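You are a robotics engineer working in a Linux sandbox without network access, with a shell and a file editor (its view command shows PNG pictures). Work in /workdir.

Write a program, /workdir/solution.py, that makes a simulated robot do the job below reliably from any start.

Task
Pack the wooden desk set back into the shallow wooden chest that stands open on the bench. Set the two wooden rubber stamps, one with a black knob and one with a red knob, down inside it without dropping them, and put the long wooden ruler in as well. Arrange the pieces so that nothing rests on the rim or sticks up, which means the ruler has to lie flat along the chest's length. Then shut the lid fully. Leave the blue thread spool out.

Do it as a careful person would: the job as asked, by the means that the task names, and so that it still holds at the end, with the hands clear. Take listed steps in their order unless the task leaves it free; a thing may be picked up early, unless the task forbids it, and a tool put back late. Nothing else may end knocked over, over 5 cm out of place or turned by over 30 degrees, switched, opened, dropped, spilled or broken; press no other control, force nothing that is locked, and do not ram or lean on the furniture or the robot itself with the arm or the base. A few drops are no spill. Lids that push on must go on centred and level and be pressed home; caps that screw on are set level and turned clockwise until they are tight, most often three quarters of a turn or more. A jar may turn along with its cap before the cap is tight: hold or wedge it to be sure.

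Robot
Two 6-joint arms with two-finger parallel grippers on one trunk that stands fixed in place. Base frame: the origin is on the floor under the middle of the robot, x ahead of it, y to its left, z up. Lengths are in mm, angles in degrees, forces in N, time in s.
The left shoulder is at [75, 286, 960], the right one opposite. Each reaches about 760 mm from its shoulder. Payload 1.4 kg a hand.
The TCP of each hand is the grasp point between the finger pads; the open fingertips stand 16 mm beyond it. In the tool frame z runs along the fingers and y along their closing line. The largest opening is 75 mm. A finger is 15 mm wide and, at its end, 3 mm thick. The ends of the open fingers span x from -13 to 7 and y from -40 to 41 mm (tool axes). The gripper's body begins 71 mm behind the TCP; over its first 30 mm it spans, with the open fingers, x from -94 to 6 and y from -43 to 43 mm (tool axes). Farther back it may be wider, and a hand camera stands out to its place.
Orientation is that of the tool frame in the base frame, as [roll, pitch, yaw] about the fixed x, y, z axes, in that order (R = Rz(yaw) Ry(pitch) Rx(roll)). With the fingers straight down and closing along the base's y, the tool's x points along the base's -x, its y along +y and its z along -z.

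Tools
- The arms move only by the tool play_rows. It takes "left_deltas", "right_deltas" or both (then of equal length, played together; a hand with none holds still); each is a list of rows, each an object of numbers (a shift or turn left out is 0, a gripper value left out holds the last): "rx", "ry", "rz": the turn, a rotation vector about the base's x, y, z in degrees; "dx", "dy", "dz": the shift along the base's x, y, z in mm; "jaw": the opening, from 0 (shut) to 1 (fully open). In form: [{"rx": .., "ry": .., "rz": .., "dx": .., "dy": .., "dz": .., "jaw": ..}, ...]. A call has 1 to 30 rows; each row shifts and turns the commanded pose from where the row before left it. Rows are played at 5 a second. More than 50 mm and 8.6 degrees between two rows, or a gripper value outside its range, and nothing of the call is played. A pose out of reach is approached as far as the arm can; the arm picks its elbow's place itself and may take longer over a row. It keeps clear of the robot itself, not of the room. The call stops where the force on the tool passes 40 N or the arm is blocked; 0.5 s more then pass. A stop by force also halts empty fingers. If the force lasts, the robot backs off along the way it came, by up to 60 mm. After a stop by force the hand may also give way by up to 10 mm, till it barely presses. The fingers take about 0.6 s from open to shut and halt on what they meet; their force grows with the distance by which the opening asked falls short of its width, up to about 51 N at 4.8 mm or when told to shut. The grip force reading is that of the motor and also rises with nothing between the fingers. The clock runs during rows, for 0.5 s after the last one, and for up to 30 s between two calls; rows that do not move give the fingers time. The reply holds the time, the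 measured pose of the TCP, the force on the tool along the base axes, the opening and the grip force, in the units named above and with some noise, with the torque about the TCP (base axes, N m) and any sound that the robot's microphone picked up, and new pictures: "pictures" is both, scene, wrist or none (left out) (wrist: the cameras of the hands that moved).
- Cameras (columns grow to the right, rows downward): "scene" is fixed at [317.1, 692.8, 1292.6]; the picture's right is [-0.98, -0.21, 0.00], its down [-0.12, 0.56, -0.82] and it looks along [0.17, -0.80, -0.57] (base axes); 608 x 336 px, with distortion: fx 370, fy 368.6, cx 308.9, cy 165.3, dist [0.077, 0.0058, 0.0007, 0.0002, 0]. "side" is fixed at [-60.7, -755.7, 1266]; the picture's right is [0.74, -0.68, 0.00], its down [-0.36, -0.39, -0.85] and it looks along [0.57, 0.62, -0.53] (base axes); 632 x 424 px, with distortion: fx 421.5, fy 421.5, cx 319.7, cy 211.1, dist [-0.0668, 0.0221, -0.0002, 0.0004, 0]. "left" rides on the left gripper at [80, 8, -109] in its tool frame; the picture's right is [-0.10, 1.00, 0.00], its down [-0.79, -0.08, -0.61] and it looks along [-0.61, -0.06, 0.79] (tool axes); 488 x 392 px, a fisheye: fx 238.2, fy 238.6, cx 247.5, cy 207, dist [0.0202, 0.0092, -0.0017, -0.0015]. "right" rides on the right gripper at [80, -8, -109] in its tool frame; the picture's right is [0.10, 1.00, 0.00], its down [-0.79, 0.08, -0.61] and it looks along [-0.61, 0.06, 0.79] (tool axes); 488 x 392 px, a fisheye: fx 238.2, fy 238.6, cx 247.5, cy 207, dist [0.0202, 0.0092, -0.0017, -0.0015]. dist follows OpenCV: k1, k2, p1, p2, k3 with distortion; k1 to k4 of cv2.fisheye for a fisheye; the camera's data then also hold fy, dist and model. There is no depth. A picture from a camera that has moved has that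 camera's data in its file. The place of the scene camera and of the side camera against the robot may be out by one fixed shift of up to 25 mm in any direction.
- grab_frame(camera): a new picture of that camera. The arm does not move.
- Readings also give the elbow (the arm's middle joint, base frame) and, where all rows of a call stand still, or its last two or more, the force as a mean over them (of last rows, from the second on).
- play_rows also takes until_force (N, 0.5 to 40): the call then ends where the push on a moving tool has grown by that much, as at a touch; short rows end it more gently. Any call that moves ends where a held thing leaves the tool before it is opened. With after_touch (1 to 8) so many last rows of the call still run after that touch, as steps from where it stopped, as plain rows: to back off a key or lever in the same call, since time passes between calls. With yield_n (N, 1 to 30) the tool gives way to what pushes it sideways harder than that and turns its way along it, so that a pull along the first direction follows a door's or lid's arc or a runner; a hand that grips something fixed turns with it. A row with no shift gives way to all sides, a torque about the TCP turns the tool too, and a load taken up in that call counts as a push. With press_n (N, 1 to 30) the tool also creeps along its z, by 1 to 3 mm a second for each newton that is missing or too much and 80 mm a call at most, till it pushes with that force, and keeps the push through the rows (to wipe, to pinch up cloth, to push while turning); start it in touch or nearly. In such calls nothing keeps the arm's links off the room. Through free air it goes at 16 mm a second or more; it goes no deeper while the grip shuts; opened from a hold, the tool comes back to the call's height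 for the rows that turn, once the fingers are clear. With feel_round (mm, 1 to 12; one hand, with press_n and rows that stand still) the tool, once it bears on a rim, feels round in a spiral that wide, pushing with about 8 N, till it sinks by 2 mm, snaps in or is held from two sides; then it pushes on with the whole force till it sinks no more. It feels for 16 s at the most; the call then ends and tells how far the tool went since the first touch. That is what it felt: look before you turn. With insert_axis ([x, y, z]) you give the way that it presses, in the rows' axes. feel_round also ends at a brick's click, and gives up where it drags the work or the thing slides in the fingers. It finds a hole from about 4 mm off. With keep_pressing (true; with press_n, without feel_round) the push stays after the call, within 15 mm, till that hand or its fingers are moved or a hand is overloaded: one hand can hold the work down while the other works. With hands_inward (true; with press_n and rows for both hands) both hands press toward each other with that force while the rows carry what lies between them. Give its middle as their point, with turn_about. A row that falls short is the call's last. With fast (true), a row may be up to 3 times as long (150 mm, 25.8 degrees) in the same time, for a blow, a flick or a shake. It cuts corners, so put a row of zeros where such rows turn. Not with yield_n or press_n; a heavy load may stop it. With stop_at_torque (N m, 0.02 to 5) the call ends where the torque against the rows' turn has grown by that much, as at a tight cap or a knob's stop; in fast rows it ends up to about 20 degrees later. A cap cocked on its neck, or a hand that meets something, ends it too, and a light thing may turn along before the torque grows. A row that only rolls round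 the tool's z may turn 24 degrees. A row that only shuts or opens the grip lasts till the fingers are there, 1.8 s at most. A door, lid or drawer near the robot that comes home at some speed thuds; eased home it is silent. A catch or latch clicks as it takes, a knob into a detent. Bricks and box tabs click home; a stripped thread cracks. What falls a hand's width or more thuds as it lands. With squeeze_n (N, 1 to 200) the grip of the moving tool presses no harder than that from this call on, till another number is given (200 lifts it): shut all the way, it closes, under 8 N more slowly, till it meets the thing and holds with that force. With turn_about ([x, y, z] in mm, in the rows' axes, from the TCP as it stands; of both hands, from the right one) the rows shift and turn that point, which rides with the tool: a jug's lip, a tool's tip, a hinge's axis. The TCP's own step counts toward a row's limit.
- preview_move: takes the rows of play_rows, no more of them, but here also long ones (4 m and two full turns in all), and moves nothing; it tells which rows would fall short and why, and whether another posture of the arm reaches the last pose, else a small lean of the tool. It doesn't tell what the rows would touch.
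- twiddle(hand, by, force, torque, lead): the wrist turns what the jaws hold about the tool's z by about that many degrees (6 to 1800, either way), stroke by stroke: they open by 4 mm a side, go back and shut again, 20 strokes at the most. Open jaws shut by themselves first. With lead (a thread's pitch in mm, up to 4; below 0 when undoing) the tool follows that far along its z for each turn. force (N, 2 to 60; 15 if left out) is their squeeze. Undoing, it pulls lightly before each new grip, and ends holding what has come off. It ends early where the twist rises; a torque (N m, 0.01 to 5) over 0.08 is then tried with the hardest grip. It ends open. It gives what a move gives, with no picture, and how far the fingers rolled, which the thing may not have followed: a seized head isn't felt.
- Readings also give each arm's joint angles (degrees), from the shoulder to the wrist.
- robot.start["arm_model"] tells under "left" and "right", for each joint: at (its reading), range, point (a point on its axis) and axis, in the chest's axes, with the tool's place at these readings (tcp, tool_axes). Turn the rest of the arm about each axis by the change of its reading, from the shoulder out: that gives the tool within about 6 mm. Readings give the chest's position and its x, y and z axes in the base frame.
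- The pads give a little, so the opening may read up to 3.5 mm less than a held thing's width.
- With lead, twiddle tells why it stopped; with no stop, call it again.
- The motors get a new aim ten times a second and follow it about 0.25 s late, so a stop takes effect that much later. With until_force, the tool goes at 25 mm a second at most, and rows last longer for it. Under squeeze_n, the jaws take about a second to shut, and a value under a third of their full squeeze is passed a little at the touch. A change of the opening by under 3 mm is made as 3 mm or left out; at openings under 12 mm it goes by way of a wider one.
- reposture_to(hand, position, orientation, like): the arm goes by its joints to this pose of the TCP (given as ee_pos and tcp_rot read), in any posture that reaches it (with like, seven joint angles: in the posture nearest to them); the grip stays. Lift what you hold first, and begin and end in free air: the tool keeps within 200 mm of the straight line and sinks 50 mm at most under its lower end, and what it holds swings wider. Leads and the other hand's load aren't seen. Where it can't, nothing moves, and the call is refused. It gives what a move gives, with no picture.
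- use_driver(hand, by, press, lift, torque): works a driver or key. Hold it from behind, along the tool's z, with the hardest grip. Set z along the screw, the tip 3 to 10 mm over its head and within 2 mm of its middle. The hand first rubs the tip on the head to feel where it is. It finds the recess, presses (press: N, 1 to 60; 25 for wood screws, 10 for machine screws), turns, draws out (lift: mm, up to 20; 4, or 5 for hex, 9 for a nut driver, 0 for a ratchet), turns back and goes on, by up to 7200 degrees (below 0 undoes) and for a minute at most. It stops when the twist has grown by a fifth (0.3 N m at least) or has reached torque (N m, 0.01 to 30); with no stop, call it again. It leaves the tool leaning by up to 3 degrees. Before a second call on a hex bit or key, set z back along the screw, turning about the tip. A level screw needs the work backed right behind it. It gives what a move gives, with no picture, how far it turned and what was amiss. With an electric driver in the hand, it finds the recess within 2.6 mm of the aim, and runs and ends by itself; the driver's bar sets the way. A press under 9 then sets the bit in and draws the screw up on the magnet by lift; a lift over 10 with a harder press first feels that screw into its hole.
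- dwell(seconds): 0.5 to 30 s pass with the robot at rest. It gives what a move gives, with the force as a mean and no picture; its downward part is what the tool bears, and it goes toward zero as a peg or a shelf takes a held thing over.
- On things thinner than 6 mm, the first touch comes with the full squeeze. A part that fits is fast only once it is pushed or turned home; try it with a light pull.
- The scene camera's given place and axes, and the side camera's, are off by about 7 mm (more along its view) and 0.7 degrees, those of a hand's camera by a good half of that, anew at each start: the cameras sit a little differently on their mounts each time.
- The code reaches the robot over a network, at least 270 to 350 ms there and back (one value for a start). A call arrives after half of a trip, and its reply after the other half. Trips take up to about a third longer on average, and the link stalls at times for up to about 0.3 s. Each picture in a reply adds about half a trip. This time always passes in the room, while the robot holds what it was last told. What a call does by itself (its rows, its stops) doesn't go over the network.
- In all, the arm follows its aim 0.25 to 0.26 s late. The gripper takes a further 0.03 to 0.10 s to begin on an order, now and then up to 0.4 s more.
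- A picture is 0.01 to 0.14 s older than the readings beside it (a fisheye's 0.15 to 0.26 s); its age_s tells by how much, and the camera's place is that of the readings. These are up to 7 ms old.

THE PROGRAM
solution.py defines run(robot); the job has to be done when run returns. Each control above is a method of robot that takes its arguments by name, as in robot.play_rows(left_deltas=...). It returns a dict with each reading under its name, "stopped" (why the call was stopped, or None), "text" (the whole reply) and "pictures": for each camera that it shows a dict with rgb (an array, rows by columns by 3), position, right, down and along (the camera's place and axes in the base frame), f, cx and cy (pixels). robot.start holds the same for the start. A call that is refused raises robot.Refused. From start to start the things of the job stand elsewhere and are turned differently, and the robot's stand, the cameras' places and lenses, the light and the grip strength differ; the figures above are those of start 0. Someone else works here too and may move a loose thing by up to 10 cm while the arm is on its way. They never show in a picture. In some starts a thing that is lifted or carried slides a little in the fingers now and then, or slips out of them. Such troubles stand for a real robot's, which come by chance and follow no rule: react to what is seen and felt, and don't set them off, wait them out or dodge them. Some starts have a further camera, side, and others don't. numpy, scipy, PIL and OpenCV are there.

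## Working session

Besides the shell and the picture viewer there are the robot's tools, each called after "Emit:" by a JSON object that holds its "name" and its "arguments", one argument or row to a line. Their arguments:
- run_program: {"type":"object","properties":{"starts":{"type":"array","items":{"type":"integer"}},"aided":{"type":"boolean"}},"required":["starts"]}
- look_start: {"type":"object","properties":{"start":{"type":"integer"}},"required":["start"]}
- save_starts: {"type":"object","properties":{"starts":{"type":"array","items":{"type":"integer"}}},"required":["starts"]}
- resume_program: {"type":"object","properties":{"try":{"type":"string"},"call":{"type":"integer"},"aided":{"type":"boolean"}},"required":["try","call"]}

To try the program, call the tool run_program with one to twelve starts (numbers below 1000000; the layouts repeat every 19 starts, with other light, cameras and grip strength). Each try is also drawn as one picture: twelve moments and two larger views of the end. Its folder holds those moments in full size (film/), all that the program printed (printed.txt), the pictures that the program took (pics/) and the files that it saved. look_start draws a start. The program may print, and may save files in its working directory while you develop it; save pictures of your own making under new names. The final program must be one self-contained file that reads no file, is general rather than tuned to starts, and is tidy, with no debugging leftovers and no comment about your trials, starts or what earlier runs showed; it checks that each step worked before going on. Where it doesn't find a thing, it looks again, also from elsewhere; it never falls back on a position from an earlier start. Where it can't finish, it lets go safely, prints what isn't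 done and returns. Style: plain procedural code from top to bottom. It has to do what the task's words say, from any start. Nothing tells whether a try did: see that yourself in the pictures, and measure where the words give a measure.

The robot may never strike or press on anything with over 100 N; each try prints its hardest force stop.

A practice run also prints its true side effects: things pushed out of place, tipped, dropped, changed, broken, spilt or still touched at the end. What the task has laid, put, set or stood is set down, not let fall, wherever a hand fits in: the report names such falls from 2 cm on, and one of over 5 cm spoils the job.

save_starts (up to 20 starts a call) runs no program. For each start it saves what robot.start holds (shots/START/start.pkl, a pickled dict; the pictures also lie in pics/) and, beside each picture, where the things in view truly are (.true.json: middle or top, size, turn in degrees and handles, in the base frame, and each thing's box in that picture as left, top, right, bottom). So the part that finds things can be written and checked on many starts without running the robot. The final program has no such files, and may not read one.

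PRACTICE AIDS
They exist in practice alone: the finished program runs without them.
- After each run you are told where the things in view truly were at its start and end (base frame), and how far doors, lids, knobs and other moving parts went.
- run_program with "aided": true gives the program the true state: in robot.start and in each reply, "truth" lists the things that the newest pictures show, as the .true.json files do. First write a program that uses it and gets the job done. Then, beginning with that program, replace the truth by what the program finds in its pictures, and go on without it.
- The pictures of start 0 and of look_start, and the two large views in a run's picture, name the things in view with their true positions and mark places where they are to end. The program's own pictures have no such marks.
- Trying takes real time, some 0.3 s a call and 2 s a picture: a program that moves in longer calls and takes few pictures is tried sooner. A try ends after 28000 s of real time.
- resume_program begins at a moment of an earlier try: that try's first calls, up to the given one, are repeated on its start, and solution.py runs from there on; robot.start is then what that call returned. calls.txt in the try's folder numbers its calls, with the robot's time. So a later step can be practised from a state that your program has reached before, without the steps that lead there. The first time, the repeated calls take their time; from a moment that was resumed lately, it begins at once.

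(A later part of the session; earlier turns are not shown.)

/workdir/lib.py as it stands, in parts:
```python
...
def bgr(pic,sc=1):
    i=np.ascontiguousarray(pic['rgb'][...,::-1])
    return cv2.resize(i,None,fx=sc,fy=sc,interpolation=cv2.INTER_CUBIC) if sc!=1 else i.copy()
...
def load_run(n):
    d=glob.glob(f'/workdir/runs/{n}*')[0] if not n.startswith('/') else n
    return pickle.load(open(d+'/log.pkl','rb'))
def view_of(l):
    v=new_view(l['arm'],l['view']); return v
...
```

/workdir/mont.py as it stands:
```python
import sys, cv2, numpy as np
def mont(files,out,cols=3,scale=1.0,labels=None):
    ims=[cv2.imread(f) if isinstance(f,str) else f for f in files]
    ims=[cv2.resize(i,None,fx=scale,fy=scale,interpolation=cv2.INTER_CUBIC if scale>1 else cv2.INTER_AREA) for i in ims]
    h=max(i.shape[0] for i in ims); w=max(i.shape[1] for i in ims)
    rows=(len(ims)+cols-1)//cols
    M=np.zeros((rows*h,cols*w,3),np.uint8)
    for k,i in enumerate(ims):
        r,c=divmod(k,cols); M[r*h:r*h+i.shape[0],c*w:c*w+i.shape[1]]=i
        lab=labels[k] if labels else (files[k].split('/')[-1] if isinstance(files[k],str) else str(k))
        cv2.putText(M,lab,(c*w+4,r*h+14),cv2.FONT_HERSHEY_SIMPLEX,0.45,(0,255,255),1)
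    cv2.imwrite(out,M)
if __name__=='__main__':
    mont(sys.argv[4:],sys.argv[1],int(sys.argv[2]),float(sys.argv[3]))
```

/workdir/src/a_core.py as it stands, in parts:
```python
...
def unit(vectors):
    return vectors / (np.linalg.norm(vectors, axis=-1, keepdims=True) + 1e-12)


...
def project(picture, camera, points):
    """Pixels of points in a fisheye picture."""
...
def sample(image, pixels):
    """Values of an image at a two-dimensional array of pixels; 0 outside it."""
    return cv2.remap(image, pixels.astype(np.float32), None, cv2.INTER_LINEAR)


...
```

```bash
cd /workdir && cat src/e_job.py
```

```text
# ------------------------------------------------------------------ looking about

def obstacles(things, without=None):
    """The chest's walls and lid, the end of the work area and the upright things, as boxes."""
    boxes = chest_boxes(LID_OPEN)
    boxes[4] = ([0, WORK_END - 100, 0], [400, 100, 250], np.eye(3))
    for name in (*COLOURS, "spool"):
        if name != without and things.get(name) is not None:
            boxes.append((things[name], [17, 17, 45 if name == "spool" else STAMP_HEIGHT], np.eye(3)))
    return boxes


def take_turn(arms, arm):
    """Clears the work area for this arm."""
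    for other in arms:
        if other is not arm:
            park(other)


def look_at(arms, arm, place, height=210, swing=0, lean=5):
    """A view of a place from well above, or from as near to that as the arm gets."""
    take_turn(arms, arm)
    heading = heading_to(arm, place)
    for back in range(0, 400, 20):
        pos = np.r_[place[:2], height] - back * turn(heading * Z) @ X
        rot = pointing(heading + swing, max(lean, min(back / 2, 20)))
        if strain(arm, pos, rot) < 0:
            break
    travel(arm, pos, rot, 15)
    return look(arm)


def get_bearings(arms, arm):
    """Learns the arm's errors from views of the whole chest, with the wrist turned between them."""
    side = np.sign(arm["base"][1])
    for x, y, height, swing, lean in ((-60, 120, 330, 0, 5), (-60, 200, 250, -50, 15), (-50, 150, 220, 0, 25)):
        look_at(arms, arm, np.array([x, y * side, 0]), height, swing * side, lean)


def find(arm, view, name):
    return find_ruler(arm, view) if name == "ruler" else find_stamp(arm, view, name)


def search(arms, things, name):
    """Looks from one place after another till the thing is seen, and notes all else in sight."""
    right, left = arms
    lookouts = ((right, -60, -400), (left, -50, 0), (right, -60, -150), (right, 10, -500),
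                (left, 0, 130), (right, 10, -330), (right, -130, -450))
    for arm, x, y in lookouts:
        view = look_at(arms, arm, np.array([x, y, 0.0]))
        for other in ("spool", *COLOURS):
            seen = find_spool(arm, view) if other == "spool" else find_stamp(arm, view, other)
            if seen is not None:
                things[other] = seen
        things[name] = find(arm, view, name)
        if things[name] is not None:
            return
    raise Unfinished(f"the {name} {'' if name == 'ruler' else 'stamp '}is nowhere to be seen")


def in_chest(place):
    return abs(place[0]) < HALF_X - WALL and abs(place[1]) < HALF_Y - WALL


# ------------------------------------------------------------------ stamps

def knob_hold(arm, place, lean, boxes):
    """The easiest tool axes for holding a stamp that stands at this place, with their ease."""
    hand, pos = hand_points(STAMP_GAP), place + KNOB_HEIGHT * Z
    holds = [(swing, pointing(heading_to(arm, place) + swing, lean)) for swing in range(-75, 76, 15)]
    return max(((ease(arm, pos, rot, hand, boxes) - abs(swing) / 15, rot) for swing, rot in holds),
               key=lambda hold: hold[0])


def plan_stamp(arms, things, colour):
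    """Arm, axes at the pick, spot and axes there; a spot for the other arm if none is final."""
    boxes, place = obstacles(things, colour), things[colour]
    others = [things[c] for c in COLOURS if c != colour and things.get(c) is not None]
    plans = []
    for arm, lean in itertools.product(arms, (20, 28, 35)):
        pick_ease, pick = knob_hold(arm, place, lean, boxes)
        for x, y in (*STAMP_SPOTS, *RELAY_SPOTS) if pick_ease > 0 else ():
            spot = np.array([x, y, FLOOR])
            if all(np.linalg.norm(spot - taken) > 80 for taken in (place, *others)):
                put_ease, put = knob_hold(arm, spot, lean, boxes)
                worth = min(pick_ease, put_ease) + pick_ease / 10 + (20 if (x, y) in STAMP_SPOTS else 0)
                if put_ease > 8:
                    plans.append((worth, arm, pick, spot, put))
    if not plans:
        raise Unfinished(f"the {colour} stamp is out of reach")
    return max(plans, key=lambda plan: plan[0])[1:]


def pick_stamp(arm, things, colour, rot):
    """Closes in on the knob, looking again at each stage, and grips it; True if it is held."""
    set_jaw(arm, STAMP_GAP)
    if not travel(arm, things[colour] + (KNOB_HEIGHT + 90) * Z, rot):
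        return False
    for height in (35, 0, 0, 0):
        before, things[colour] = things[colour], find_stamp(arm, look(arm), colour)
        if things[colour] is None or np.linalg.norm(things[colour] - before) > 25:
            return False
        pos = things[colour] + (KNOB_HEIGHT + height) * Z
        if miss(arm, pos, rot) < 3.5:
            break
        if not go(arm, np.r_[pos[:2], tool_pose(arm)[0][2]], rot, 4, 15) or not go(arm, pos, rot, 2, 15):
            return False
    set_jaw(arm, 0, 1)
    play(arm, [{"dx": 0.0}] * 2)
    return abs(arm["gap"] - 2 * KNOB_RADIUS) < 4


def set_stamp(arm, place, spot, rot):
    """Carries the held stamp from its place to the spot and stands it there."""
    pos = spot + (tool_pose(arm)[0][2] - place[2]) * Z
    travel(arm, pos + 30 * Z, rot)
    look(arm)
    go(arm, pos + 12 * Z, rot, 2.5, 10)
    shift(arm, (pos[2] - tool_pose(arm)[0][2]) * Z, 4)


def pack_stamp(arms, things, colour):
    for _ in range(8):
        if things.get(colour) is None:
            search(arms, things, colour)
        if in_chest(things[colour]) and things[colour][0] > STAMP_SPOTS[0][0] - 20:
            return
        arm, pick, spot, put = plan_stamp(arms, things, colour)
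        take_turn(arms, arm)
        if pick_stamp(arm, things, colour, pick):
            set_stamp(arm, things[colour], spot, put)
        set_jaw(arm, STAMP_GAP, 4)
        shift(arm, max(CLEAR_HEIGHT - tool_pose(arm)[0][2], 0) * Z)
        things[colour] = find_stamp(arm, look(arm), colour)
    raise Unfinished(f"the {colour} stamp is not in its place")


# ------------------------------------------------------------------ ruler

def ruler_line(ruler):
    """Points along the middle of a ruler, which is given as x, y, z and heading."""
    return ruler[:3] + np.linspace(-0.5, 0.5, 25)[:, None] * RULER_LENGTH * (turn(ruler[3] * Z) @ X)


def pinch_pose(ruler, off, lean, roll=0.0):
    """The pose that has the fingertips at the edges of a ruler, off its middle by so much."""
    rot = pointing(ruler[3], lean, -roll)
    return ruler[:3] - off * turn(ruler[3] * Z) @ X - TIP * rot[:, 2], rot


def laying(roll):
    """Where the ruler is let go when the hand is rolled toward the robot by so much."""
    return np.array([-58 + 1.3 * roll, WALL - HALF_Y + END_ROOM + RULER_LENGTH / 2,
                     FLOOR + 3 + RULER_WIDTH / 2 * np.sin(np.radians(roll)), 90])


def plan_ruler(arm, things):
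    """Where to take the ruler from, how to pinch it, and the roll for laying it down."""
    hand, boxes, ruler = hand_points(RULER_GAP), obstacles(things), things["ruler"]
    narrow = hand_points(RULER_WIDTH + 10)
    goals = [np.array([x, DRAG_Y, 0, heading]) for x in range(-50, 51, 10) for heading in (90, 80)]
    places = [ruler] + [goal for goal in goals if clearance(ruler_line(goal), boxes[4:]) > RULER_WIDTH / 2 + 12]
    plans = []
    for off, lean in ((40, 5), (60, 10), (80, 15), (100, 20)):
        put_ease, roll = max((min(ease(arm, *pinch_pose(laying(roll), off, lean, roll), narrow, boxes), 13)
                              - roll / 10, roll) for roll in range(0, 31, 5))
        for place in places if put_ease > 3 else ():
            pick_ease = ease(arm, *pinch_pose(place - [0, 0, PRESS, 0], off, lean), hand, boxes)
            effort = 0 if place is ruler else 10 + np.linalg.norm((place - ruler) * [1, 1, 0, 3]) / 10
            if pick_ease > (4 if place is ruler else 13):
                plans.append((min(pick_ease, 13) + 2 * put_ease - effort - off / 50, place, off, lean, roll))
    if not plans:
        raise Unfinished("the ruler cannot be brought into the chest")
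    return max(plans, key=lambda plan: plan[0])[1:]


def hover_over_ruler(arm, things, pose_at):
    """Closes in on the ruler till the fingertips hang just over it; False if it has moved."""
    pos, rot = pose_at(things["ruler"])
    if not travel(arm, pos + 70 * Z, rot):
        return False
    for _ in range(3):
        before, things["ruler"] = things["ruler"], find_ruler(arm, look(arm))
        if things["ruler"] is None or np.linalg.norm(things["ruler"] - before) > 25:
            return False
        pos, rot = pose_at(things["ruler"])
        if miss(arm, pos + 14 * Z, rot) < 3:
            return True
        go(arm, pos + 14 * Z, rot, 2, 15)
    return miss(arm, pos + 14 * Z, rot) < 6


def drag_ruler(arm, things, goal):
    """Draws the ruler over the bench with both fingertips on its top."""
    def pose_at(ruler):
        for lean in (25, 32, 38, 44):
            rot = pointing(ruler[3] - 90, lean)
            pos = ruler[:3] + 3 * Z - TIP * rot[:, 2]
            if strain(arm, pos - PRESS * Z, rot) < -5:
                break
        return pos, rot

    set_jaw(arm, FULL_GAP)
    if hover_over_ruler(arm, things, pose_at):
        pos, rot = pose_at(things["ruler"])
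        way, spin = goal[:3] - things["ruler"][:3], turn((goal[3] - things["ruler"][3]) * Z)
        tip = TIP * rot[:, 2]
        poses = [(pos - PRESS * Z, rot), (pos + tip + way - spin @ tip - PRESS * Z, spin @ rot)]
        play(arm, rows_through(arm, poses, 8))
        shift(arm, 40 * Z, 10)


def pinch_ruler(arm, things, off, lean):
    set_jaw(arm, RULER_GAP)
    if not hover_over_ruler(arm, things, lambda ruler: pinch_pose(ruler, off, lean)):
        return False
    shift(arm, -(14 + PRESS) * Z, 6)
    set_jaw(arm, 0, 1, 40)
    play(arm, [{"dx": 0.0}] * 2)
    return abs(arm["gap"] - RULER_WIDTH + 1) < 3


def lay_ruler(arm, off, lean, roll):
    pos, rot = pinch_pose(laying(roll), off, lean, roll)
    shift(arm, 40 * Z, 8)
    travel(arm, pos + [0, 25, 110], rot)
    look(arm)
    go(arm, pos + [0, 25, 60], rot, 4, 15)
    go(arm, pos + [0, 0, 14], rot, 2.5, 10)
    look(arm)
    move(arm, pos, rot, 4)
    set_jaw(arm, RULER_WIDTH + 10, 3)


def pack_ruler(arms, things):
    arm = arms[0]
    for _ in range(10):
        if things.get("ruler") is None:
            search(arms, things, "ruler")
        if in_chest(things["ruler"]):
            return
        take_turn(arms, arm)
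        place, off, lean, roll = plan_ruler(arm, things)
        if place is not things["ruler"]:
            drag_ruler(arm, things, place)
        elif pinch_ruler(arm, things, off, lean):
            lay_ruler(arm, off, lean, roll)
        else:
            set_jaw(arm, RULER_GAP)
        shift(arm, max(CLEAR_HEIGHT - tool_pose(arm)[0][2], 0) * Z)
        things["ruler"] = find_ruler(arm, look(arm))
    raise Unfinished("the ruler is not in the chest")


# ------------------------------------------------------------------ lid

def fork(rot, y, lid):
    """The place and opening at which the lid's free edge lies loosely between the fingers."""
    inward, _, outward = turn(lid * Y).T
    along = unit(rot[:, 2] * [1, 0, 1])
    side, across = np.sign(along @ outward), np.cross(along, Y)
    gap = (2 * LID_HALF[2] + SLACK + BITE * abs(along @ outward)) / (along @ inward)
    corner = HINGE + turn(lid * Y) @ (LID_MIDDLE + LID_HALF * [-1, 0, side]) + y * Y
    return corner + BITE * along - side * (gap - SLACK) / 2 * across - TIP * rot[:, 2], gap


def fork_on_rim(rot, y, gap, x):
    """The place at which the lower fingertip bears lightly on the front rim, at this x."""
    across = np.cross(unit(rot[:, 2] * [1, 0, 1]), Y)
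    return np.array([x, y, RIM]) + gap / 2 * across - TIP * rot[:, 2]


def plan_fork(arms):
    """The arm, tool axes and place along the lid that reach best through its whole swing."""
    plans = []
    for arm, lean, tilt, y in itertools.product(arms, (37, 41, 45), (-10, -20), (70, 110, 150, 190)):
        side = np.sign(arm["base"][1])
        rot = turn(-lean * Y) @ pointing(-90 * side, tilt)
        path = [fork(rot, y * side, lid)[0] for lid in (LID_OPEN, 60, 45, 30, 15)]
        path += [path[0] + 55 * Z, fork_on_rim(rot, y * side, 60, -HALF_X - 16)]
        plans.append((max(-8, *(strain(arm, pos, rot) for pos in path)) - lean / 2, arm, rot, y * side))
    return min(plans, key=lambda plan: plan[0])[1:]


def lower_lid(arm, rot, y):
    """Takes the lid's edge between the open fingers, lowers it and slips out from under it."""
    set_jaw(arm, FULL_GAP)
    pos = fork(rot, y, LID_OPEN)[0] - 4 * X
    travel(arm, pos + [-60, 0, 70], rot)
    look(arm)
    go(arm, pos + 55 * Z, rot, 3, 15)
    look(arm)
    go(arm, pos, rot, 4, 10)
    for lid in (88, 82, 76, 70, 62, 54, 46, 38, 30, 22, 15, 9, 5):
        pos, gap = fork(rot, y, lid)
        if gap > arm["gap"]:
            set_jaw(arm, gap, 1)
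        move(arm, pos, rot, 10)
        set_jaw(arm, gap, 1)
    for x in (8, 4, 0, -6, -16):
        move(arm, fork_on_rim(rot, y, arm["gap"], x - HALF_X), rot, 2)
        look(arm, 0)
    move(arm, np.array([15 - HALF_X, y, CLEAR_HEIGHT + 10]), turn(25 * Y) @ rot, 15)


def press_lid(arm, y):
    """Presses lightly on the lid near its free edge; returns how far it stands above shut."""
    top = np.array([-90, y, HINGE[2] + LID_MIDDLE[2] + LID_HALF[2]])
    rot = min((pointing(heading_to(arm, top), lean) for lean in (5, 15, 25)), key=lambda axes: strain(arm, top, axes))
    set_jaw(arm, 20)
    travel(arm, top - TIP * rot[:, 2] + 60 * Z, rot)
    look(arm, 0)
    move(arm, top - TIP * rot[:, 2] - 15 * Z, rot, 6)
    pos, rot = tool_pose(arm)
    shift(arm, 70 * Z)
    return (pos + TIP * rot[:, 2] - top)[2]


def shut_lid(arms):
    arm, rot, y = plan_fork(arms)
    take_turn(arms, arm)
    lower_lid(arm, rot, y)
    press_lid(arm, y)
    look(arm, 0)


def run(robot):
    arms = [new_arm(robot, side) for side in ("right", "left")]
    things = {}
    try:
        for arm in arms:
            view = new_view(arm, robot.start["pictures"][arm["side"]])
            arm["tips_found"] = find_fingertips(arm, view)
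            if not find_chest(arm, view):
                raise Unfinished("the chest is not seen")
        for arm in arms[::-1]:
            get_bearings(arms, arm)
        for colour in COLOURS:
            pack_stamp(arms, things, colour)
        pack_ruler(arms, things)
        shut_lid(arms)
    except Unfinished as reason:
        print("Not done:", reason)
    for arm in arms:
        park(arm)
```

```bash
cd /workdir && cat dev/log.py dev/stubs.py lib.py ov.py; ls runs shots | head -80
```

```text
# ---- development harness
import pickle as _pk, sys as _sys
_LOG=[]; _S={'truth':{}, 'c':None,'looks':[]}
np.set_printoptions(linewidth=200,suppress=True,precision=1)
def _digest(r):
    T=r.get('truth') if isinstance(r,dict) else None
    if not T: return
    t=_S['truth']
    for e in T:
        if e['name']=='silverware chest' and 'top' in e and _S['c'] is None: _S['c']=np.array([*e['top'][:2],455.])
    c=_S['c']; st=[e for e in T if e['name']=='rubber stamp']; _S['now']=set()
    for i,e in enumerate(st):
        p=np.array(e['centre'])-c
        if len(st)==2: n=COLOURS[i]
        else: n=min(COLOURS,key=lambda k:np.linalg.norm(t[k]['p']-p) if k in t else 1e9)
        t[n]=dict(p=p,yaw=e['yaw'],tilt=e['tilt'],foot=e['foot_top_z'][0]-455); _S['now'].add(n)
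    for e in T:
        if e['name']=='ruler': t['ruler']=dict(p=np.array(e['centre'])-c,yaw=e['yaw'],tilt=e['tilt'],foot=e['foot_top_z'][0]-455); _S['now'].add('ruler')
        if e['name']=='silverware chest lid': t['lid']=e['now']
        if e['name']=='silverware chest' and 'top' in e: t['chest']=(np.array(e['top'][:2])-c[:2],e['yaw'])
def _state():
    t=_S['truth']
    return ' '.join('%s(%d,%d,%d y%d t%d)'%(n[:2],*t[n]['p'][:2],t[n]['foot'],t[n]['yaw'],t[n]['tilt']) for n in('black','red','ruler') if n in t)+(' lid %s'%t['lid'] if 'lid' in t else '')+(' CHEST %s %s'%t['chest'] if 'chest' in t and (np.abs(t['chest'][0]).max()>0 or t['chest'][1]!=-90) else '')
class _Robot:
    def __init__(s,r): s.r=r; s.start=r.start; s.Refused=r.Refused; _digest(r.start); s.n=0
    def __getattr__(s,name):
        def f(**k):
            r=getattr(s.r,name)(**k); s.n+=1; _digest(r); _S['t']=r.get('t',_S.get('t')); _S['n']=s.n
            if r.get('stopped'): _p('STOP',r['stopped'])
            for l in r.get('text','').split('\n'):
                if 'heard' in l: _p('HEARD',l[l.index('heard'):][:80])
                elif ':' not in l[:24] and 'joints allow' not in l and 'picture' not in l and 'stopped' not in l and l.strip(): _p('NOTE',l[:170])
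            _LOG.append((name,k,{a:b for a,b in r.items() if a!='pictures'}))
            return r
        return f
_OUT=[]
def _p(*a): _OUT.append('[%s %s] '%(_S.get('n',0),_S.get('t',0))+' '.join(str(x) for x in a))
def _short(x):
    if isinstance(x,dict): return x.get('side','') if 'side' in x else ''
    if isinstance(x,np.ndarray): return str(x) if x.ndim==1 else 'R'
    if isinstance(x,(list,tuple)): return '('+','.join(_short(y) for y in x)+')' if len(x)<8 else '..'
    if isinstance(x,float): return '%.1f'%x
    return '' if callable(x) else str(x)
def _trace(name):
    f=globals()[name]
    def g(*a,**k):
        r=f(*a,**k); arm=a[0] if isinstance(a[0],dict) and 'side' in a[0] else None
        _p(name,*[_short(x) for x in a if not isinstance(x,list)],'->',_short(r),('at %s gap %s'%(tool_pose(arm)[0],arm['gap'])) if arm else ''); return r
    globals()[name]=g
_look=look
def look(arm,*a,**k):
    p0=tool_pose(arm)[0]; v=_look(arm,*a,**k); p1=tool_pose(arm)[0]
    _S['looks'].append(dict(n=_S['n'],arm={k:v for k,v in arm.items() if k!='robot'},view={k:x for k,x in v.items() if k in('rgb','f','fy','cx','cy','dist','camera','quality')},truth={k:x for k,x in _S['truth'].items()},caller=_sys._getframe(1).f_code.co_name))
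    _p('  look#%d'%(len(_S['looks'])-1),arm['side'],p1,'q %.2f'%v['quality'],'inn',p1-p0,'gap',arm['gap'],_state()); return v
_go=go
def go(arm,pos,rot,*a,**k):
    n=_S.get('n',0); r=_go(arm,pos,rot,*a,**k); p,R=tool_pose(arm)
    _p('    go',pos,r,'calls',_S.get('n',0)-n,'err',p-pos,turn_vector(R@rot.T)); return r
for _n in _TRACE: _trace(_n)
_run=run
def run(robot):
    try: _run(_Robot(robot))
    finally:
        _p('END',_state()); open('trace.txt','w').write('\n'.join(_OUT)+'\n')
        _pk.dump(dict(log=_LOG,looks=_S['looks'],c=_S['c']),open('log.pkl','wb'))
        print('t',_S.get('t'),'calls',_S.get('n'),'looks',len(_S['looks']),[l[:110] for l in _OUT if 'STOP' in l or 'HEARD' in l or 'NOTE' in l][:8])


def find_stamp(arm,view,colour,*a):
    if colour not in _S['now']: return None
    t=_S['truth'][colour]; return np.r_[t['p'][:2],FLOOR if in_chest(t['p']) else 0.]
def find_ruler(arm,view,*a):
    if 'ruler' not in _S['now']: return None
    t=_S['truth']['ruler']; return np.r_[t['p'][:2],FLOOR if in_chest(t['p']) else 0.,t['yaw']%180]
def find_spool(arm,view): return np.array([-100.,-565,0])
import glob,pickle,sys,time
for f in sorted(glob.glob('/workdir/src/[a-z]_*.py')): exec(compile(open(f).read(),f,'exec'))
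from mont import mont
np.set_printoptions(linewidth=200,suppress=True,precision=1)
def bgr(pic,sc=1):
    i=np.ascontiguousarray(pic['rgb'][...,::-1])
    return cv2.resize(i,None,fx=sc,fy=sc,interpolation=cv2.INTER_CUBIC) if sc!=1 else i.copy()
def dots(i,uv,sc=1,col=(0,255,0),r=14):
    for u in np.reshape(uv,(-1,2)):
        if np.abs(u).max()<3000: cv2.circle(i,tuple((((u+.5)*sc-.5)*16).astype(int)),r,col,-1,cv2.LINE_AA,4)
    return i
def load_start(s): return pickle.load(open(f'/workdir/shots/{s}/start.pkl','rb'))
def chest_of(s):
    import json
    for f in glob.glob(f'/workdir/shots/{s}/pics/*.true.json'):
        d=json.load(open(f)); d=d if isinstance(d,list) else d.get('things',d.get('truth'))
        for t in d:
            if t['name']=='silverware chest': return np.array([*t['top'][:2],455.])

class FakeRobot:
    def __init__(s,start): s.start=start
def load_run(n):
    d=glob.glob(f'/workdir/runs/{n}*')[0] if not n.startswith('/') else n
    return pickle.load(open(d+'/log.pkl','rb'))
def view_of(l):
    v=new_view(l['arm'],l['view']); return v
def overlay(l,sc=1,lid=92,cam=None):
    v=view_of(l); i=bgr(v,sc); i=(255*(i/255)**0.7).astype(np.uint8)
    dots(i,visible_edges(v,cam or v['camera'],lid)[1],sc,r=10); return i
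from lib import *
L=load_run(sys.argv[1])['looks']; idx=[int(a) for a in sys.argv[4:]] or range(len(L))
mont([overlay(L[i],float(sys.argv[3])) for i in idx],'v/m.png',int(sys.argv[2]),labels=['%d q%.2f'%(i,L[i]['view']['quality']) for i in idx])
runs:
002_start0
003_start0
004_start0
005_start0
006_start0
007_start1
007_start12
007_start2
007_start5
007_start7
007_start9
008_start1
008_start4
009_start1
009_start4
010_start1
010_start4
011_start4
012_start0
012_start12
012_start2
012_start5
012_start6
012_start7

shots:
0
1
10
11
12
13
14
15
16
17
18
2
3
4
5
6
7
8
9
```

View /workdir/start0/pics/000_side.png

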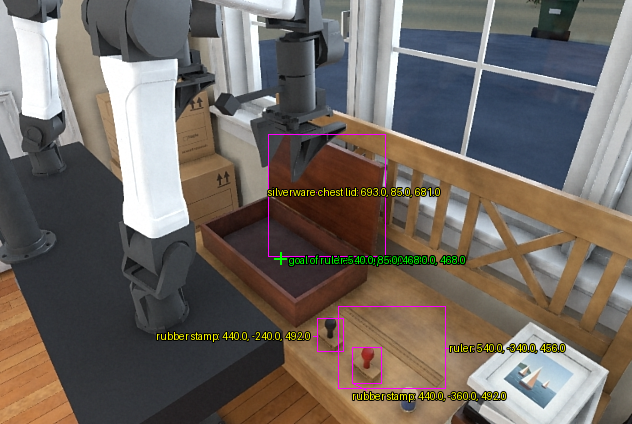

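```bash
cd /workdir && cat runs/012_start6/trace.txt | cut -c1-230 | tail -60; ls runs/012_start6 runs/012_start6/film
```

```text
[40 72.2]     go [-100. -445.  175.] True calls 1 err [ 3.1 -2.   6.2] [-0.6 -0.4 -0.5]
[41 73.5]     go [-100. -445.  150.] True calls 1 err [-1.9  1.5  0.6] [-0.   0.1  0.3]
[42 74.5]   look#12 right [-101.3 -443.6  151. ] q 0.72 inn [ 0.5 -0.1  0.4] gap 56.4 bl(56,-75,12 y-70 t0) re(-100,-445,0 y-90 t0) ru(0,-425,0 y-90 t0) lid 92.0
[42 74.5]     go [-100. -445.  151.] True calls 0 err [-1.3  1.4  0. ] [0.1 0.2 0.2]
[43 76.5]     go [-100. -445.   95.] True calls 1 err [-0.3 -0.2  0. ] [0.3 0.2 0.2]
[44 77.5]   look#13 right [ -99.7 -445.1   95.3] q 0.72 inn [0.6 0.1 0.3] gap 56.4 bl(56,-75,12 y-70 t0) re(-100,-445,0 y-90 t0) ru(0,-425,0 y-90 t0) lid 92.0
[44 77.5]     go [-100.  -445.    95.3] True calls 0 err [ 0.3 -0.1  0. ] [0.3 0.2 0.2]
[45 79.3]     go [-100. -445.   60.] True calls 1 err [ 0.5 -0.4  1.6] [0.3 0.2 0.2]
[46 80.4]   look#14 right [ -99.1 -445.3   61.7] q 0.72 inn [0.4 0.1 0.1] gap 56.4 bl(56,-75,12 y-70 t0) re(-100,-445,0 y-90 t0) ru(0,-425,0 y-90 t0) lid 92.0
[48 84.2] pick_stamp right  red R -> True at [ -98.4 -445.    60.8] gap 27.7
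[50 90.3]     go [ 55.  70. 175.] True calls 1 err [ 3.2 -0.7  7.6] [ 0.2 -0.2 -0.5]
[51 91.9]     go [ 55.   70.  104.3] True calls 1 err [-1.1 -3.1 -2.8] [-0.4  0.   0.1]
[52 93.0]   look#15 right [ 55.7  66.  101.1] q 0.70 inn [ 1.8 -0.9 -0.4] gap 27.7 bl(56,-75,12 y-70 t0) re(58,64,39 y-22 t4) ru(0,-425,0 y-90 t0) lid 92.0
[57 98.9]     go [55.  70.  86.3] True calls 5 err [-1.1 -0.7 -1.5] [ 0.   0.1 -0.1]
[58 100.4] set_stamp right [-100. -445.    0.] [55.  70.  13.5] R -> None at [60.2 74.9 83. ] gap 27.7
[61 105.0]   look#16 right [ 57.4  71.1 161.1] q 0.76 inn [-0.3 -0.9 -1.4] gap 55.4 bl(56,-75,12 y-70 t0) re(64,70,12 y-23 t0) ru(0,-425,0 y-90 t0) lid 92.0
[63 110.3]     go [ -60. -400.  210.] True calls 1 err [0.5 1.6 8. ] [ 0.3 -0.6 -0.2]
[63 110.3]     go [ -60. -400.  210.] True calls 0 err [0.5 1.6 8. ] [ 0.3 -0.6 -0.2]
[64 111.3]   look#17 right [ -60.  -398.5  218.1] q 0.70 inn [-0.5 -0.1  0.1] gap 55.4 bl(56,-75,12 y-70 t0) re(64,70,12 y-23 t0) ru(0,-425,0 y-90 t0) lid 92.0
[64 111.3] search  ruler -> None 
[64 111.3] plan_ruler right  -> ([   0. -425.    0.   90.],40,5,0) at [ -60.  -398.5  218.1] gap 55.4
[66 117.3]     go [  -0.  -466.4  175. ] True calls 1 err [2.8 1.  3. ] [-0.3 -0.8 -0.2]
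[67 119.1]     go [  -0.  -466.4   85.9] True calls 1 err [-1.4  0.5  0.9] [ 0.2  0.4 -0.2]
[68 120.2]   look#18 right [  -0.5 -466.5   86.9] q 0.00 inn [ 0.9 -0.6  0.1] gap 55.4 bl(56,-75,12 y-70 t0) re(64,70,12 y-23 t0) ru(0,-425,0 y-90 t0) lid 92.0
[69 122.1]     go [  -0.  -466.4   29.9] True calls 1 err [-0.2 -0.4 -0.5] [0.1 0.2 0.2]
[70 123.2]   look#19 right [  -0.2 -466.9   29.5] q 0.00 inn [ 0.  -0.1 -0. ] gap 55.4 bl(56,-75,12 y-70 t0) re(64,70,12 y-23 t0) ru(0,-425,0 y-90 t0) lid 92.0
[70 123.2] hover_over_ruler right   -> True at [  -0.2 -466.9   29.5] gap 55.4
[73 128.1] pinch_ruler right  40 5 -> True at [   5.9 -470.    17.6] gap 33.0
[76 135.8]     go [-58.  -71.6 175. ] True calls 1 err [ 1.9 -0.2  6.9] [ 0.6 -0.6  0.4]
[77 137.1]     go [-58.  -71.6 142.4] True calls 1 err [-0.4  1.1  0.1] [-0.4  0.3 -0.2]
[78 138.1]   look#20 right [-58.  -70.3 141.8] q 0.67 inn [ 0.4  0.3 -0.7] gap 33.0 bl(56,-75,12 y-70 t0) re(64,70,12 y-23 t0) ru(-59,-29,123 y-90 t1) lid 92.0
[79 140.1]     go [-58.  -71.6  92.4] True calls 1 err [-0.4 -0.5  0.9] [-0.5  0.3 -0.3]
[80 142.2]     go [-58.  -96.6  46.4] True calls 1 err [-0.1  0.  -0.7] [ 0.1 -0.5 -0.1]
[81 143.3]   look#21 right [-57.6 -96.3  45.6] q 0.73 inn [ 0.5  0.3 -0.2] gap 33.0 bl(56,-75,12 y-70 t0) re(64,70,12 y-23 t0) ru(-59,-55,28 y-89 t1) lid 92.0
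[83 147.0] lay_ruler right 40 5 0 -> None at [-55.7 -94.8  33.1] gap 43.9
[85 150.5]   look#22 right [-58.4 -98.1 167.1] q 0.77 inn [ 0.2  0.  -0.1] gap 43.9 bl(56,-75,12 y-70 t0) re(64,70,12 y-23 t0) ru(-58,-54,12 y-89 t0) lid 92.0
[85 150.5] plan_fork -> (left,R,190.0) 
[87 155.8]     go [-154.5 -318.3  525.1] True calls 1 err [0.8 4.1 2.4] [0.3 0.1 0.3]
[89 160.7]     go [ 87.9 184.5 407.4] True calls 1 err [-4.   2.3  2.6] [-0.1  0.2  0.4]
[89 160.7]     go [ 87.9 184.5 407.4] True calls 0 err [-4.   2.3  2.6] [-0.1  0.2  0.4]
[90 161.7]   look#23 left [ 85.5 176.5 409.1] q 0.67 inn [  1.7 -10.3  -0.8] gap 74.9 bl(56,-75,12 y-70 t0) re(64,70,12 y-23 t0) ru(-58,-54,12 y-89 t0) lid 92.0
[96 169.4]     go [147.9 184.5 392.4] True calls 6 err [ 0.8  1.5 -3.1] [-0.1  0.4  0.2]
[97 170.4]   look#24 left [148.  183.7 389.5] q 0.79 inn [-0.7 -2.4  0.2] gap 74.9 bl(60,-73,12 y-72 t0) re(72,71,12 y-25 t0) ru(-53,-49,12 y-90 t0) lid 92.0 CHEST [6. 3.] -91.0
[102 177.5]     go [147.9 184.5 337.4] True calls 5 err [ 3.2 -0.4 -0. ] [-0.6 -0.7 -0.1]
[113 193.5] STOP stopped in row 3 (left hand): the held thing left the tool; the commanded pose is now the measured one
[114 194.6] STOP stopped in row 1 (left hand): the held thing left the tool; the commanded pose is now the measured one
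[135 227.5] STOP stopped in row 4 (left hand): the held thing left the tool; the commanded pose is now the measured one
[136 228.5]   look#25 left [-117.8  187.3  130.4] q 0.24 inn [0. 0. 0.] gap 51.5 bl(67,-71,12 y-74 t0) re(84,73,12 y-27 t0) ru(-45,-43,12 y-93 t0) lid 3.4 CHEST [16.  7.] -94.0
[138 232.3]   look#26 left [-119.   186.8  129.3] q 0.23 inn [0. 0. 0.] gap 51.2 bl(67,-71,12 y-74 t0) re(84,73,12 y-27 t0) ru(-45,-43,12 y-93 t0) lid 3.3 CHEST [16.  7.] -94.0
[140 236.2]   look#27 left [-120.8  185.8  128. ] q 0.25 inn [ 0.  -0.   0.1] gap 50.5 bl(67,-71,12 y-74 t0) re(84,73,12 y-27 t0) ru(-45,-43,12 y-93 t0) lid 3.1 CHEST [16.  7.] -94.0
[142 240.2]   look#28 left [-122.5  183.8  127. ] q 0.26 inn [-0.1 -0.  -0. ] gap 50.2 bl(67,-71,12 y-74 t0) re(84,73,12 y-27 t0) ru(-45,-43,12 y-93 t0) lid 3.0 CHEST [16.  7.] -94.0
[144 245.1]   look#29 left [-124.3  182.1  125.7] q 0.26 inn [0. 0. 0.] gap 49.5 bl(67,-71,12 y-74 t0) re(84,73,12 y-27 t0) ru(-45,-43,12 y-93 t0) lid 2.9 CHEST [16.  7.] -94.0
[145 247.6] HEARD heard: thud
[148 254.1]     go [-91.3 190.5 183. ] True calls 1 err [-6.   0.5 -0.8] [ 0.5  0.4 -0.6]
[149 255.2]     go [-91.3 190.5 183. ] True calls 1 err [ 1.9 -0.2  1.1] [-0.1 -0.1  0.6]
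[150 256.2]   look#30 left [-89.4 190.6 184.1] q 0.19 inn [-0.   0.3 -0.1] gap 21.4 bl(67,-71,12 y-74 t0) re(84,72,12 y-26 t0) ru(-45,-44,12 y-92 t0) lid -0.0 CHEST [16.  7.] -93.0
[152 261.8] press_lid left 190.0 -> 9.9 at [-86.2 189.4 177.1] gap 21.4
[153 262.8]   look#31 left [-87.4 189.6 177.2] q 0.22 inn [-1.2  0.2  0.1] gap 21.4 bl(67,-71,12 y-74 t0) re(84,72,12 y-26 t0) ru(-45,-44,12 y-92 t0) lid -0.0 CHEST [16.  7.] -93.0
[155 266.9]     go [-183.5  349.3  532.7] True calls 1 err [ 0.2 -0.8  1.8] [-0.5  0.5 -0.1]
[155 266.9] END bl(67,-71,12 y-74 t0) re(84,72,12 y-26 t0) ru(-45,-44,12 y-92 t0) lid -0.0 CHEST [16.  7.] -93.0
runs/012_start6:
calls.txt
film
film.png
log.pkl
pics
printed.txt
solution.py
trace.txt

runs/012_start6/film:
00_0s.png
01_19s.png
02_39s.png
03_56s.png
04_73s.png
05_92s.png
06_117s.png
07_140s.png
08_169s.png
09_199s.png
10_235s.png
11_267s.png
```

```bash
cd /workdir && cat > t18.py <<'E'
from lib import *
for r in ['008_start1','008_start4','010_start1','010_start4','012_start0','012_start2','012_start5','012_start6','012_start7','012_start12']:
    L=load_run(r)['looks']
    print(r,len(L),' '.join('%d:%s'%(i,l['caller'][:6]) for i,l in enumerate(L)))
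L=load_run('012_start0')['looks']
mont([bgr(l['view']) for l in L[6:18]],'v/m.png',4,labels=[str(i) for i in range(6,18)])
E
python3 t18.py; cat mont.py
```

```text
008_start1 34 0:look_a 1:pick_s 2:pick_s 3:pick_s 4:set_st 5:pack_s 6:pick_s 7:pick_s 8:pick_s 9:pack_s 10:pick_s 11:pick_s 12:pick_s 13:pack_s 14:pick_s 15:pick_s 16:pick_s 17:pack_s 18:pick_s 19:pick_s 20:pick_s 21:pack_s 22:pick_s 23:pick_s 24:pick_s 25:pack_s 26:pick_s 27:pick_s 28:pick_s 29:pack_s 30:pick_s 31:pick_s 32:pick_s 33:pack_s
008_start4 20 0:look_a 1:pick_s 2:pick_s 3:pick_s 4:set_st 5:pack_s 6:pick_s 7:pick_s 8:pick_s 9:set_st 10:pack_s 11:look_a 12:hover_ 13:hover_ 14:lay_ru 15:lay_ru 16:pack_r 17:shut_l 18:shut_l 19:shut_l
010_start1 53 0:look_a 1:look_a 2:look_a 3:look_a 4:look_a 5:look_a 6:look_a 7:pick_s 8:pick_s 9:pick_s 10:set_st 11:pack_s 12:pick_s 13:pick_s 14:pick_s 15:set_st 16:pack_s 17:pick_s 18:pick_s 19:pick_s 20:set_st 21:pack_s 22:pick_s 23:pick_s 24:pick_s 25:set_st 26:pack_s 27:look_a 28:hover_ 29:hover_ 30:pack_r 31:hover_ 32:hover_ 33:lay_ru 34:lay_ru 35:pack_r 36:shut_l 37:shut_l 38:shut_l 39:shut_l 40:shut_l 41:shut_l 42:shut_l 43:shut_l 44:shut_l 45:shut_l 46:shut_l 47:shut_l 48:shut_l 49:shut_l 50:shut_l 51:shut_l 52:shut_l
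010_start4 40 0:look_a 1:look_a 2:look_a 3:look_a 4:look_a 5:look_a 6:look_a 7:pick_s 8:pick_s 9:pick_s 10:set_st 11:pack_s 12:pick_s 13:pick_s 14:pick_s 15:set_st 16:pack_s 17:look_a 18:hover_ 19:hover_ 20:lay_ru 21:lay_ru 22:pack_r 23:shut_l 24:shut_l 25:shut_l 26:shut_l 27:shut_l 28:shut_l 29:shut_l 30:shut_l 31:shut_l 32:shut_l 33:shut_l 34:shut_l 35:shut_l 36:shut_l 37:shut_l 38:shut_l 39:shut_l
012_start0 40 0:look_a 1:look_a 2:look_a 3:look_a 4:look_a 5:look_a 6:look_a 7:pick_s 8:pick_s 9:pick_s 10:set_st 11:pack_s 12:pick_s 13:pick_s 14:pick_s 15:set_st 16:pack_s 17:pick_s 18:pick_s 19:pick_s 20:set_st 21:pack_s 22:look_a 23:hover_ 24:hover_ 25:pack_r 26:hover_ 27:hover_ 28:lay_ru 29:lay_ru 30:pack_r 31:lower_ 32:lower_ 33:lower_ 34:lower_ 35:lower_ 36:lower_ 37:lower_ 38:press_ 39:shut_l
012_start2 45 0:look_a 1:look_a 2:look_a 3:look_a 4:look_a 5:look_a 6:look_a 7:pick_s 8:pick_s 9:pick_s 10:set_st 11:pack_s 12:pick_s 13:pick_s 14:pick_s 15:set_st 16:pack_s 17:pick_s 18:pick_s 19:pick_s 20:set_st 21:pack_s 22:pick_s 23:pick_s 24:pick_s 25:set_st 26:pack_s 27:look_a 28:hover_ 29:hover_ 30:pack_r 31:hover_ 32:hover_ 33:lay_ru 34:lay_ru 35:pack_r 36:lower_ 37:lower_ 38:lower_ 39:lower_ 40:lower_ 41:lower_ 42:lower_ 43:press_ 44:shut_l
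012_start5 32 0:look_a 1:look_a 2:look_a 3:look_a 4:look_a 5:look_a 6:look_a 7:pick_s 8:pick_s 9:pick_s 10:set_st 11:pack_s 12:pick_s 13:pick_s 14:pick_s 15:set_st 16:pack_s 17:look_a 18:hover_ 19:hover_ 20:lay_ru 21:lay_ru 22:pack_r 23:lower_ 24:lower_ 25:lower_ 26:lower_ 27:lower_ 28:lower_ 29:lower_ 30:press_ 31:shut_l
012_start6 32 0:look_a 1:look_a 2:look_a 3:look_a 4:look_a 5:look_a 6:look_a 7:pick_s 8:pick_s 9:pick_s 10:set_st 11:pack_s 12:pick_s 13:pick_s 14:pick_s 15:set_st 16:pack_s 17:look_a 18:hover_ 19:hover_ 20:lay_ru 21:lay_ru 22:pack_r 23:lower_ 24:lower_ 25:lower_ 26:lower_ 27:lower_ 28:lower_ 29:lower_ 30:press_ 31:shut_l
012_start7 35 0:look_a 1:look_a 2:look_a 3:look_a 4:look_a 5:look_a 6:look_a 7:pick_s 8:pick_s 9:pick_s 10:set_st 11:pack_s 12:pick_s 13:pick_s 14:pick_s 15:set_st 16:pack_s 17:look_a 18:hover_ 19:hover_ 20:pack_r 21:hover_ 22:hover_ 23:lay_ru 24:lay_ru 25:pack_r 26:lower_ 27:lower_ 28:lower_ 29:lower_ 30:lower_ 31:lower_ 32:lower_ 33:press_ 34:shut_l
012_start12 32 0:look_a 1:look_a 2:look_a 3:look_a 4:look_a 5:look_a 6:look_a 7:pick_s 8:pick_s 9:pick_s 10:set_st 11:pack_s 12:pick_s 13:pick_s 14:pick_s 15:set_st 16:pack_s 17:look_a 18:hover_ 19:hover_ 20:lay_ru 21:lay_ru 22:pack_r 23:lower_ 24:lower_ 25:lower_ 26:lower_ 27:lower_ 28:lower_ 29:lower_ 30:press_ 31:shut_l
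import sys, cv2, numpy as np
def mont(files,out,cols=3,scale=1.0,labels=None):
    ims=[cv2.imread(f) if isinstance(f,str) else f for f in files]
    ims=[cv2.resize(i,None,fx=scale,fy=scale,interpolation=cv2.INTER_CUBIC if scale>1 else cv2.INTER_AREA) for i in ims]
    h=max(i.shape[0] for i in ims); w=max(i.shape[1] for i in ims)
    rows=(len(ims)+cols-1)//cols
    M=np.zeros((rows*h,cols*w,3),np.uint8)
    for k,i in enumerate(ims):
        r,c=divmod(k,cols); M[r*h:r*h+i.shape[0],c*w:c*w+i.shape[1]]=i
        lab=labels[k] if labels else (files[k].split('/')[-1] if isinstance(files[k],str) else str(k))
        cv2.putText(M,lab,(c*w+4,r*h+14),cv2.FONT_HERSHEY_SIMPLEX,0.45,(0,255,255),1)
    cv2.imwrite(out,M)
if __name__=='__main__':
    mont(sys.argv[4:],sys.argv[1],int(sys.argv[2]),float(sys.argv[3]))
```

View /workdir/v/m.png

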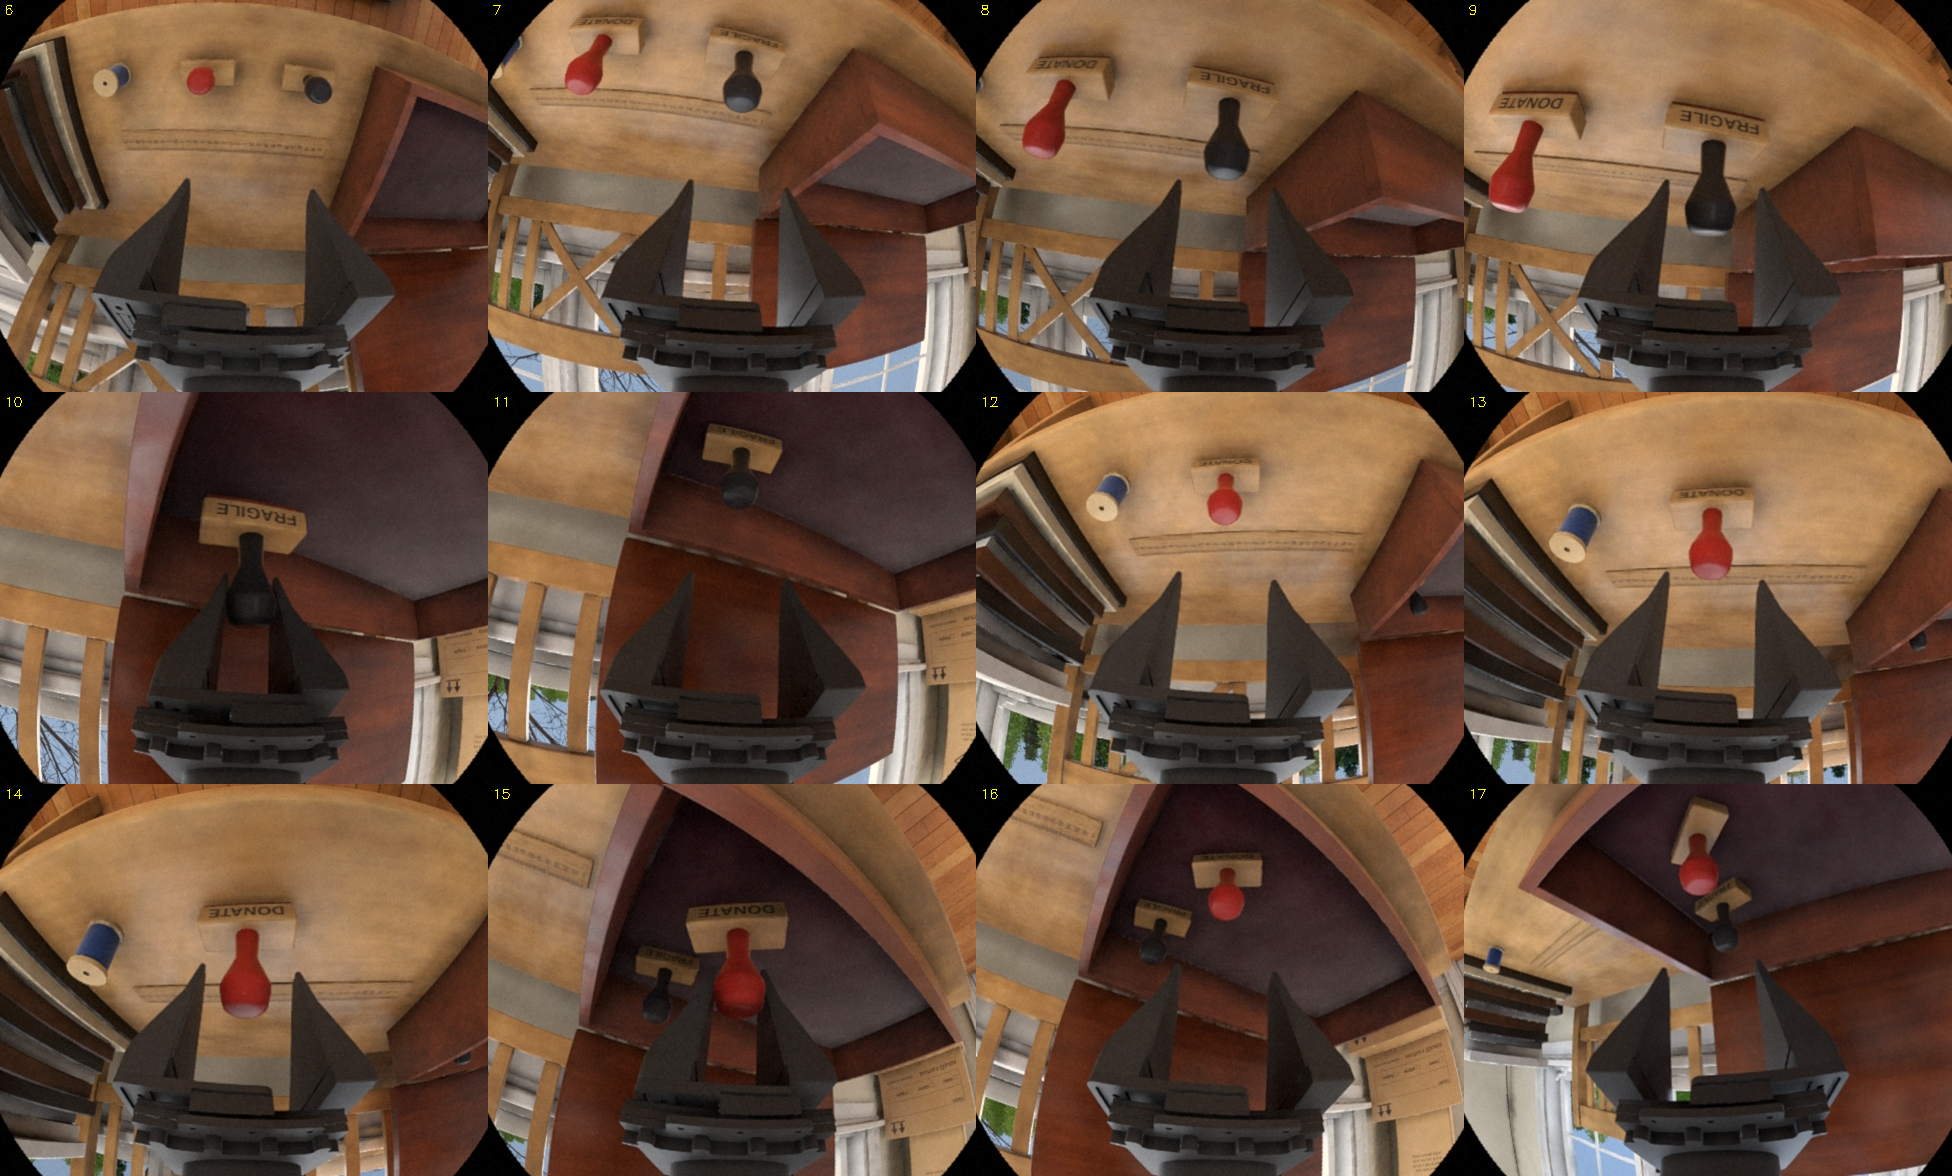

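```bash
cd /workdir && cat > t19.py <<'E'
from lib import *
ims=[]
for r,i,c in [('012_start0',9,'black'),('012_start0',9,'red'),('012_start0',14,'red'),('012_start2',9,'black'),('012_start6',14,'red'),('012_start12',9,'black')]:
    l=load_run(r)['looks'][i]; v=view_of(l); cam=v['camera']
    p=np.r_[l['truth'][c]['p'][:2],0.]
    w=unit(p+60*Z-cam[0]); s=unit(np.cross(w,Z))
    u,z=np.meshgrid(np.arange(-40,40,.25),np.arange(95,-15,-.25))
    P=p+u[...,None]*s+z[...,None]*Z
    im=sample(v['colour'],project(v,cam,P))[...,::-1]
    im=(255*(im/255)**.6).astype(np.uint8).copy()
    for zz in range(0,90,10): cv2.line(im,(0,(95-zz)*4),(12,(95-zz)*4),(0,255,0),1)
    for uu in range(-30,31,10): cv2.line(im,((uu+40)*4,428),((uu+40)*4,440),(0,255,0),1)
    print(r,i,c,'elev',np.degrees(np.arcsin(-w[2])),np.linalg.norm(p+60*Z-cam[0]))
    ims.append(im)
mont(ims,'v/m.png',6)
E
python3 t19.py
```

```text
012_start0 9 black elev 16.673255691618937 133.28344834654942
012_start0 9 red elev 13.969504562689746 158.40906314919272
012_start0 14 red elev 32.630626783062496 133.4540297273911
012_start2 9 black elev 17.59842830640494 139.85113246458758
012_start6 14 red elev 19.537541111080102 137.32322858759923
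012_start12 9 black elev 18.44394639940637 136.058177092016
```

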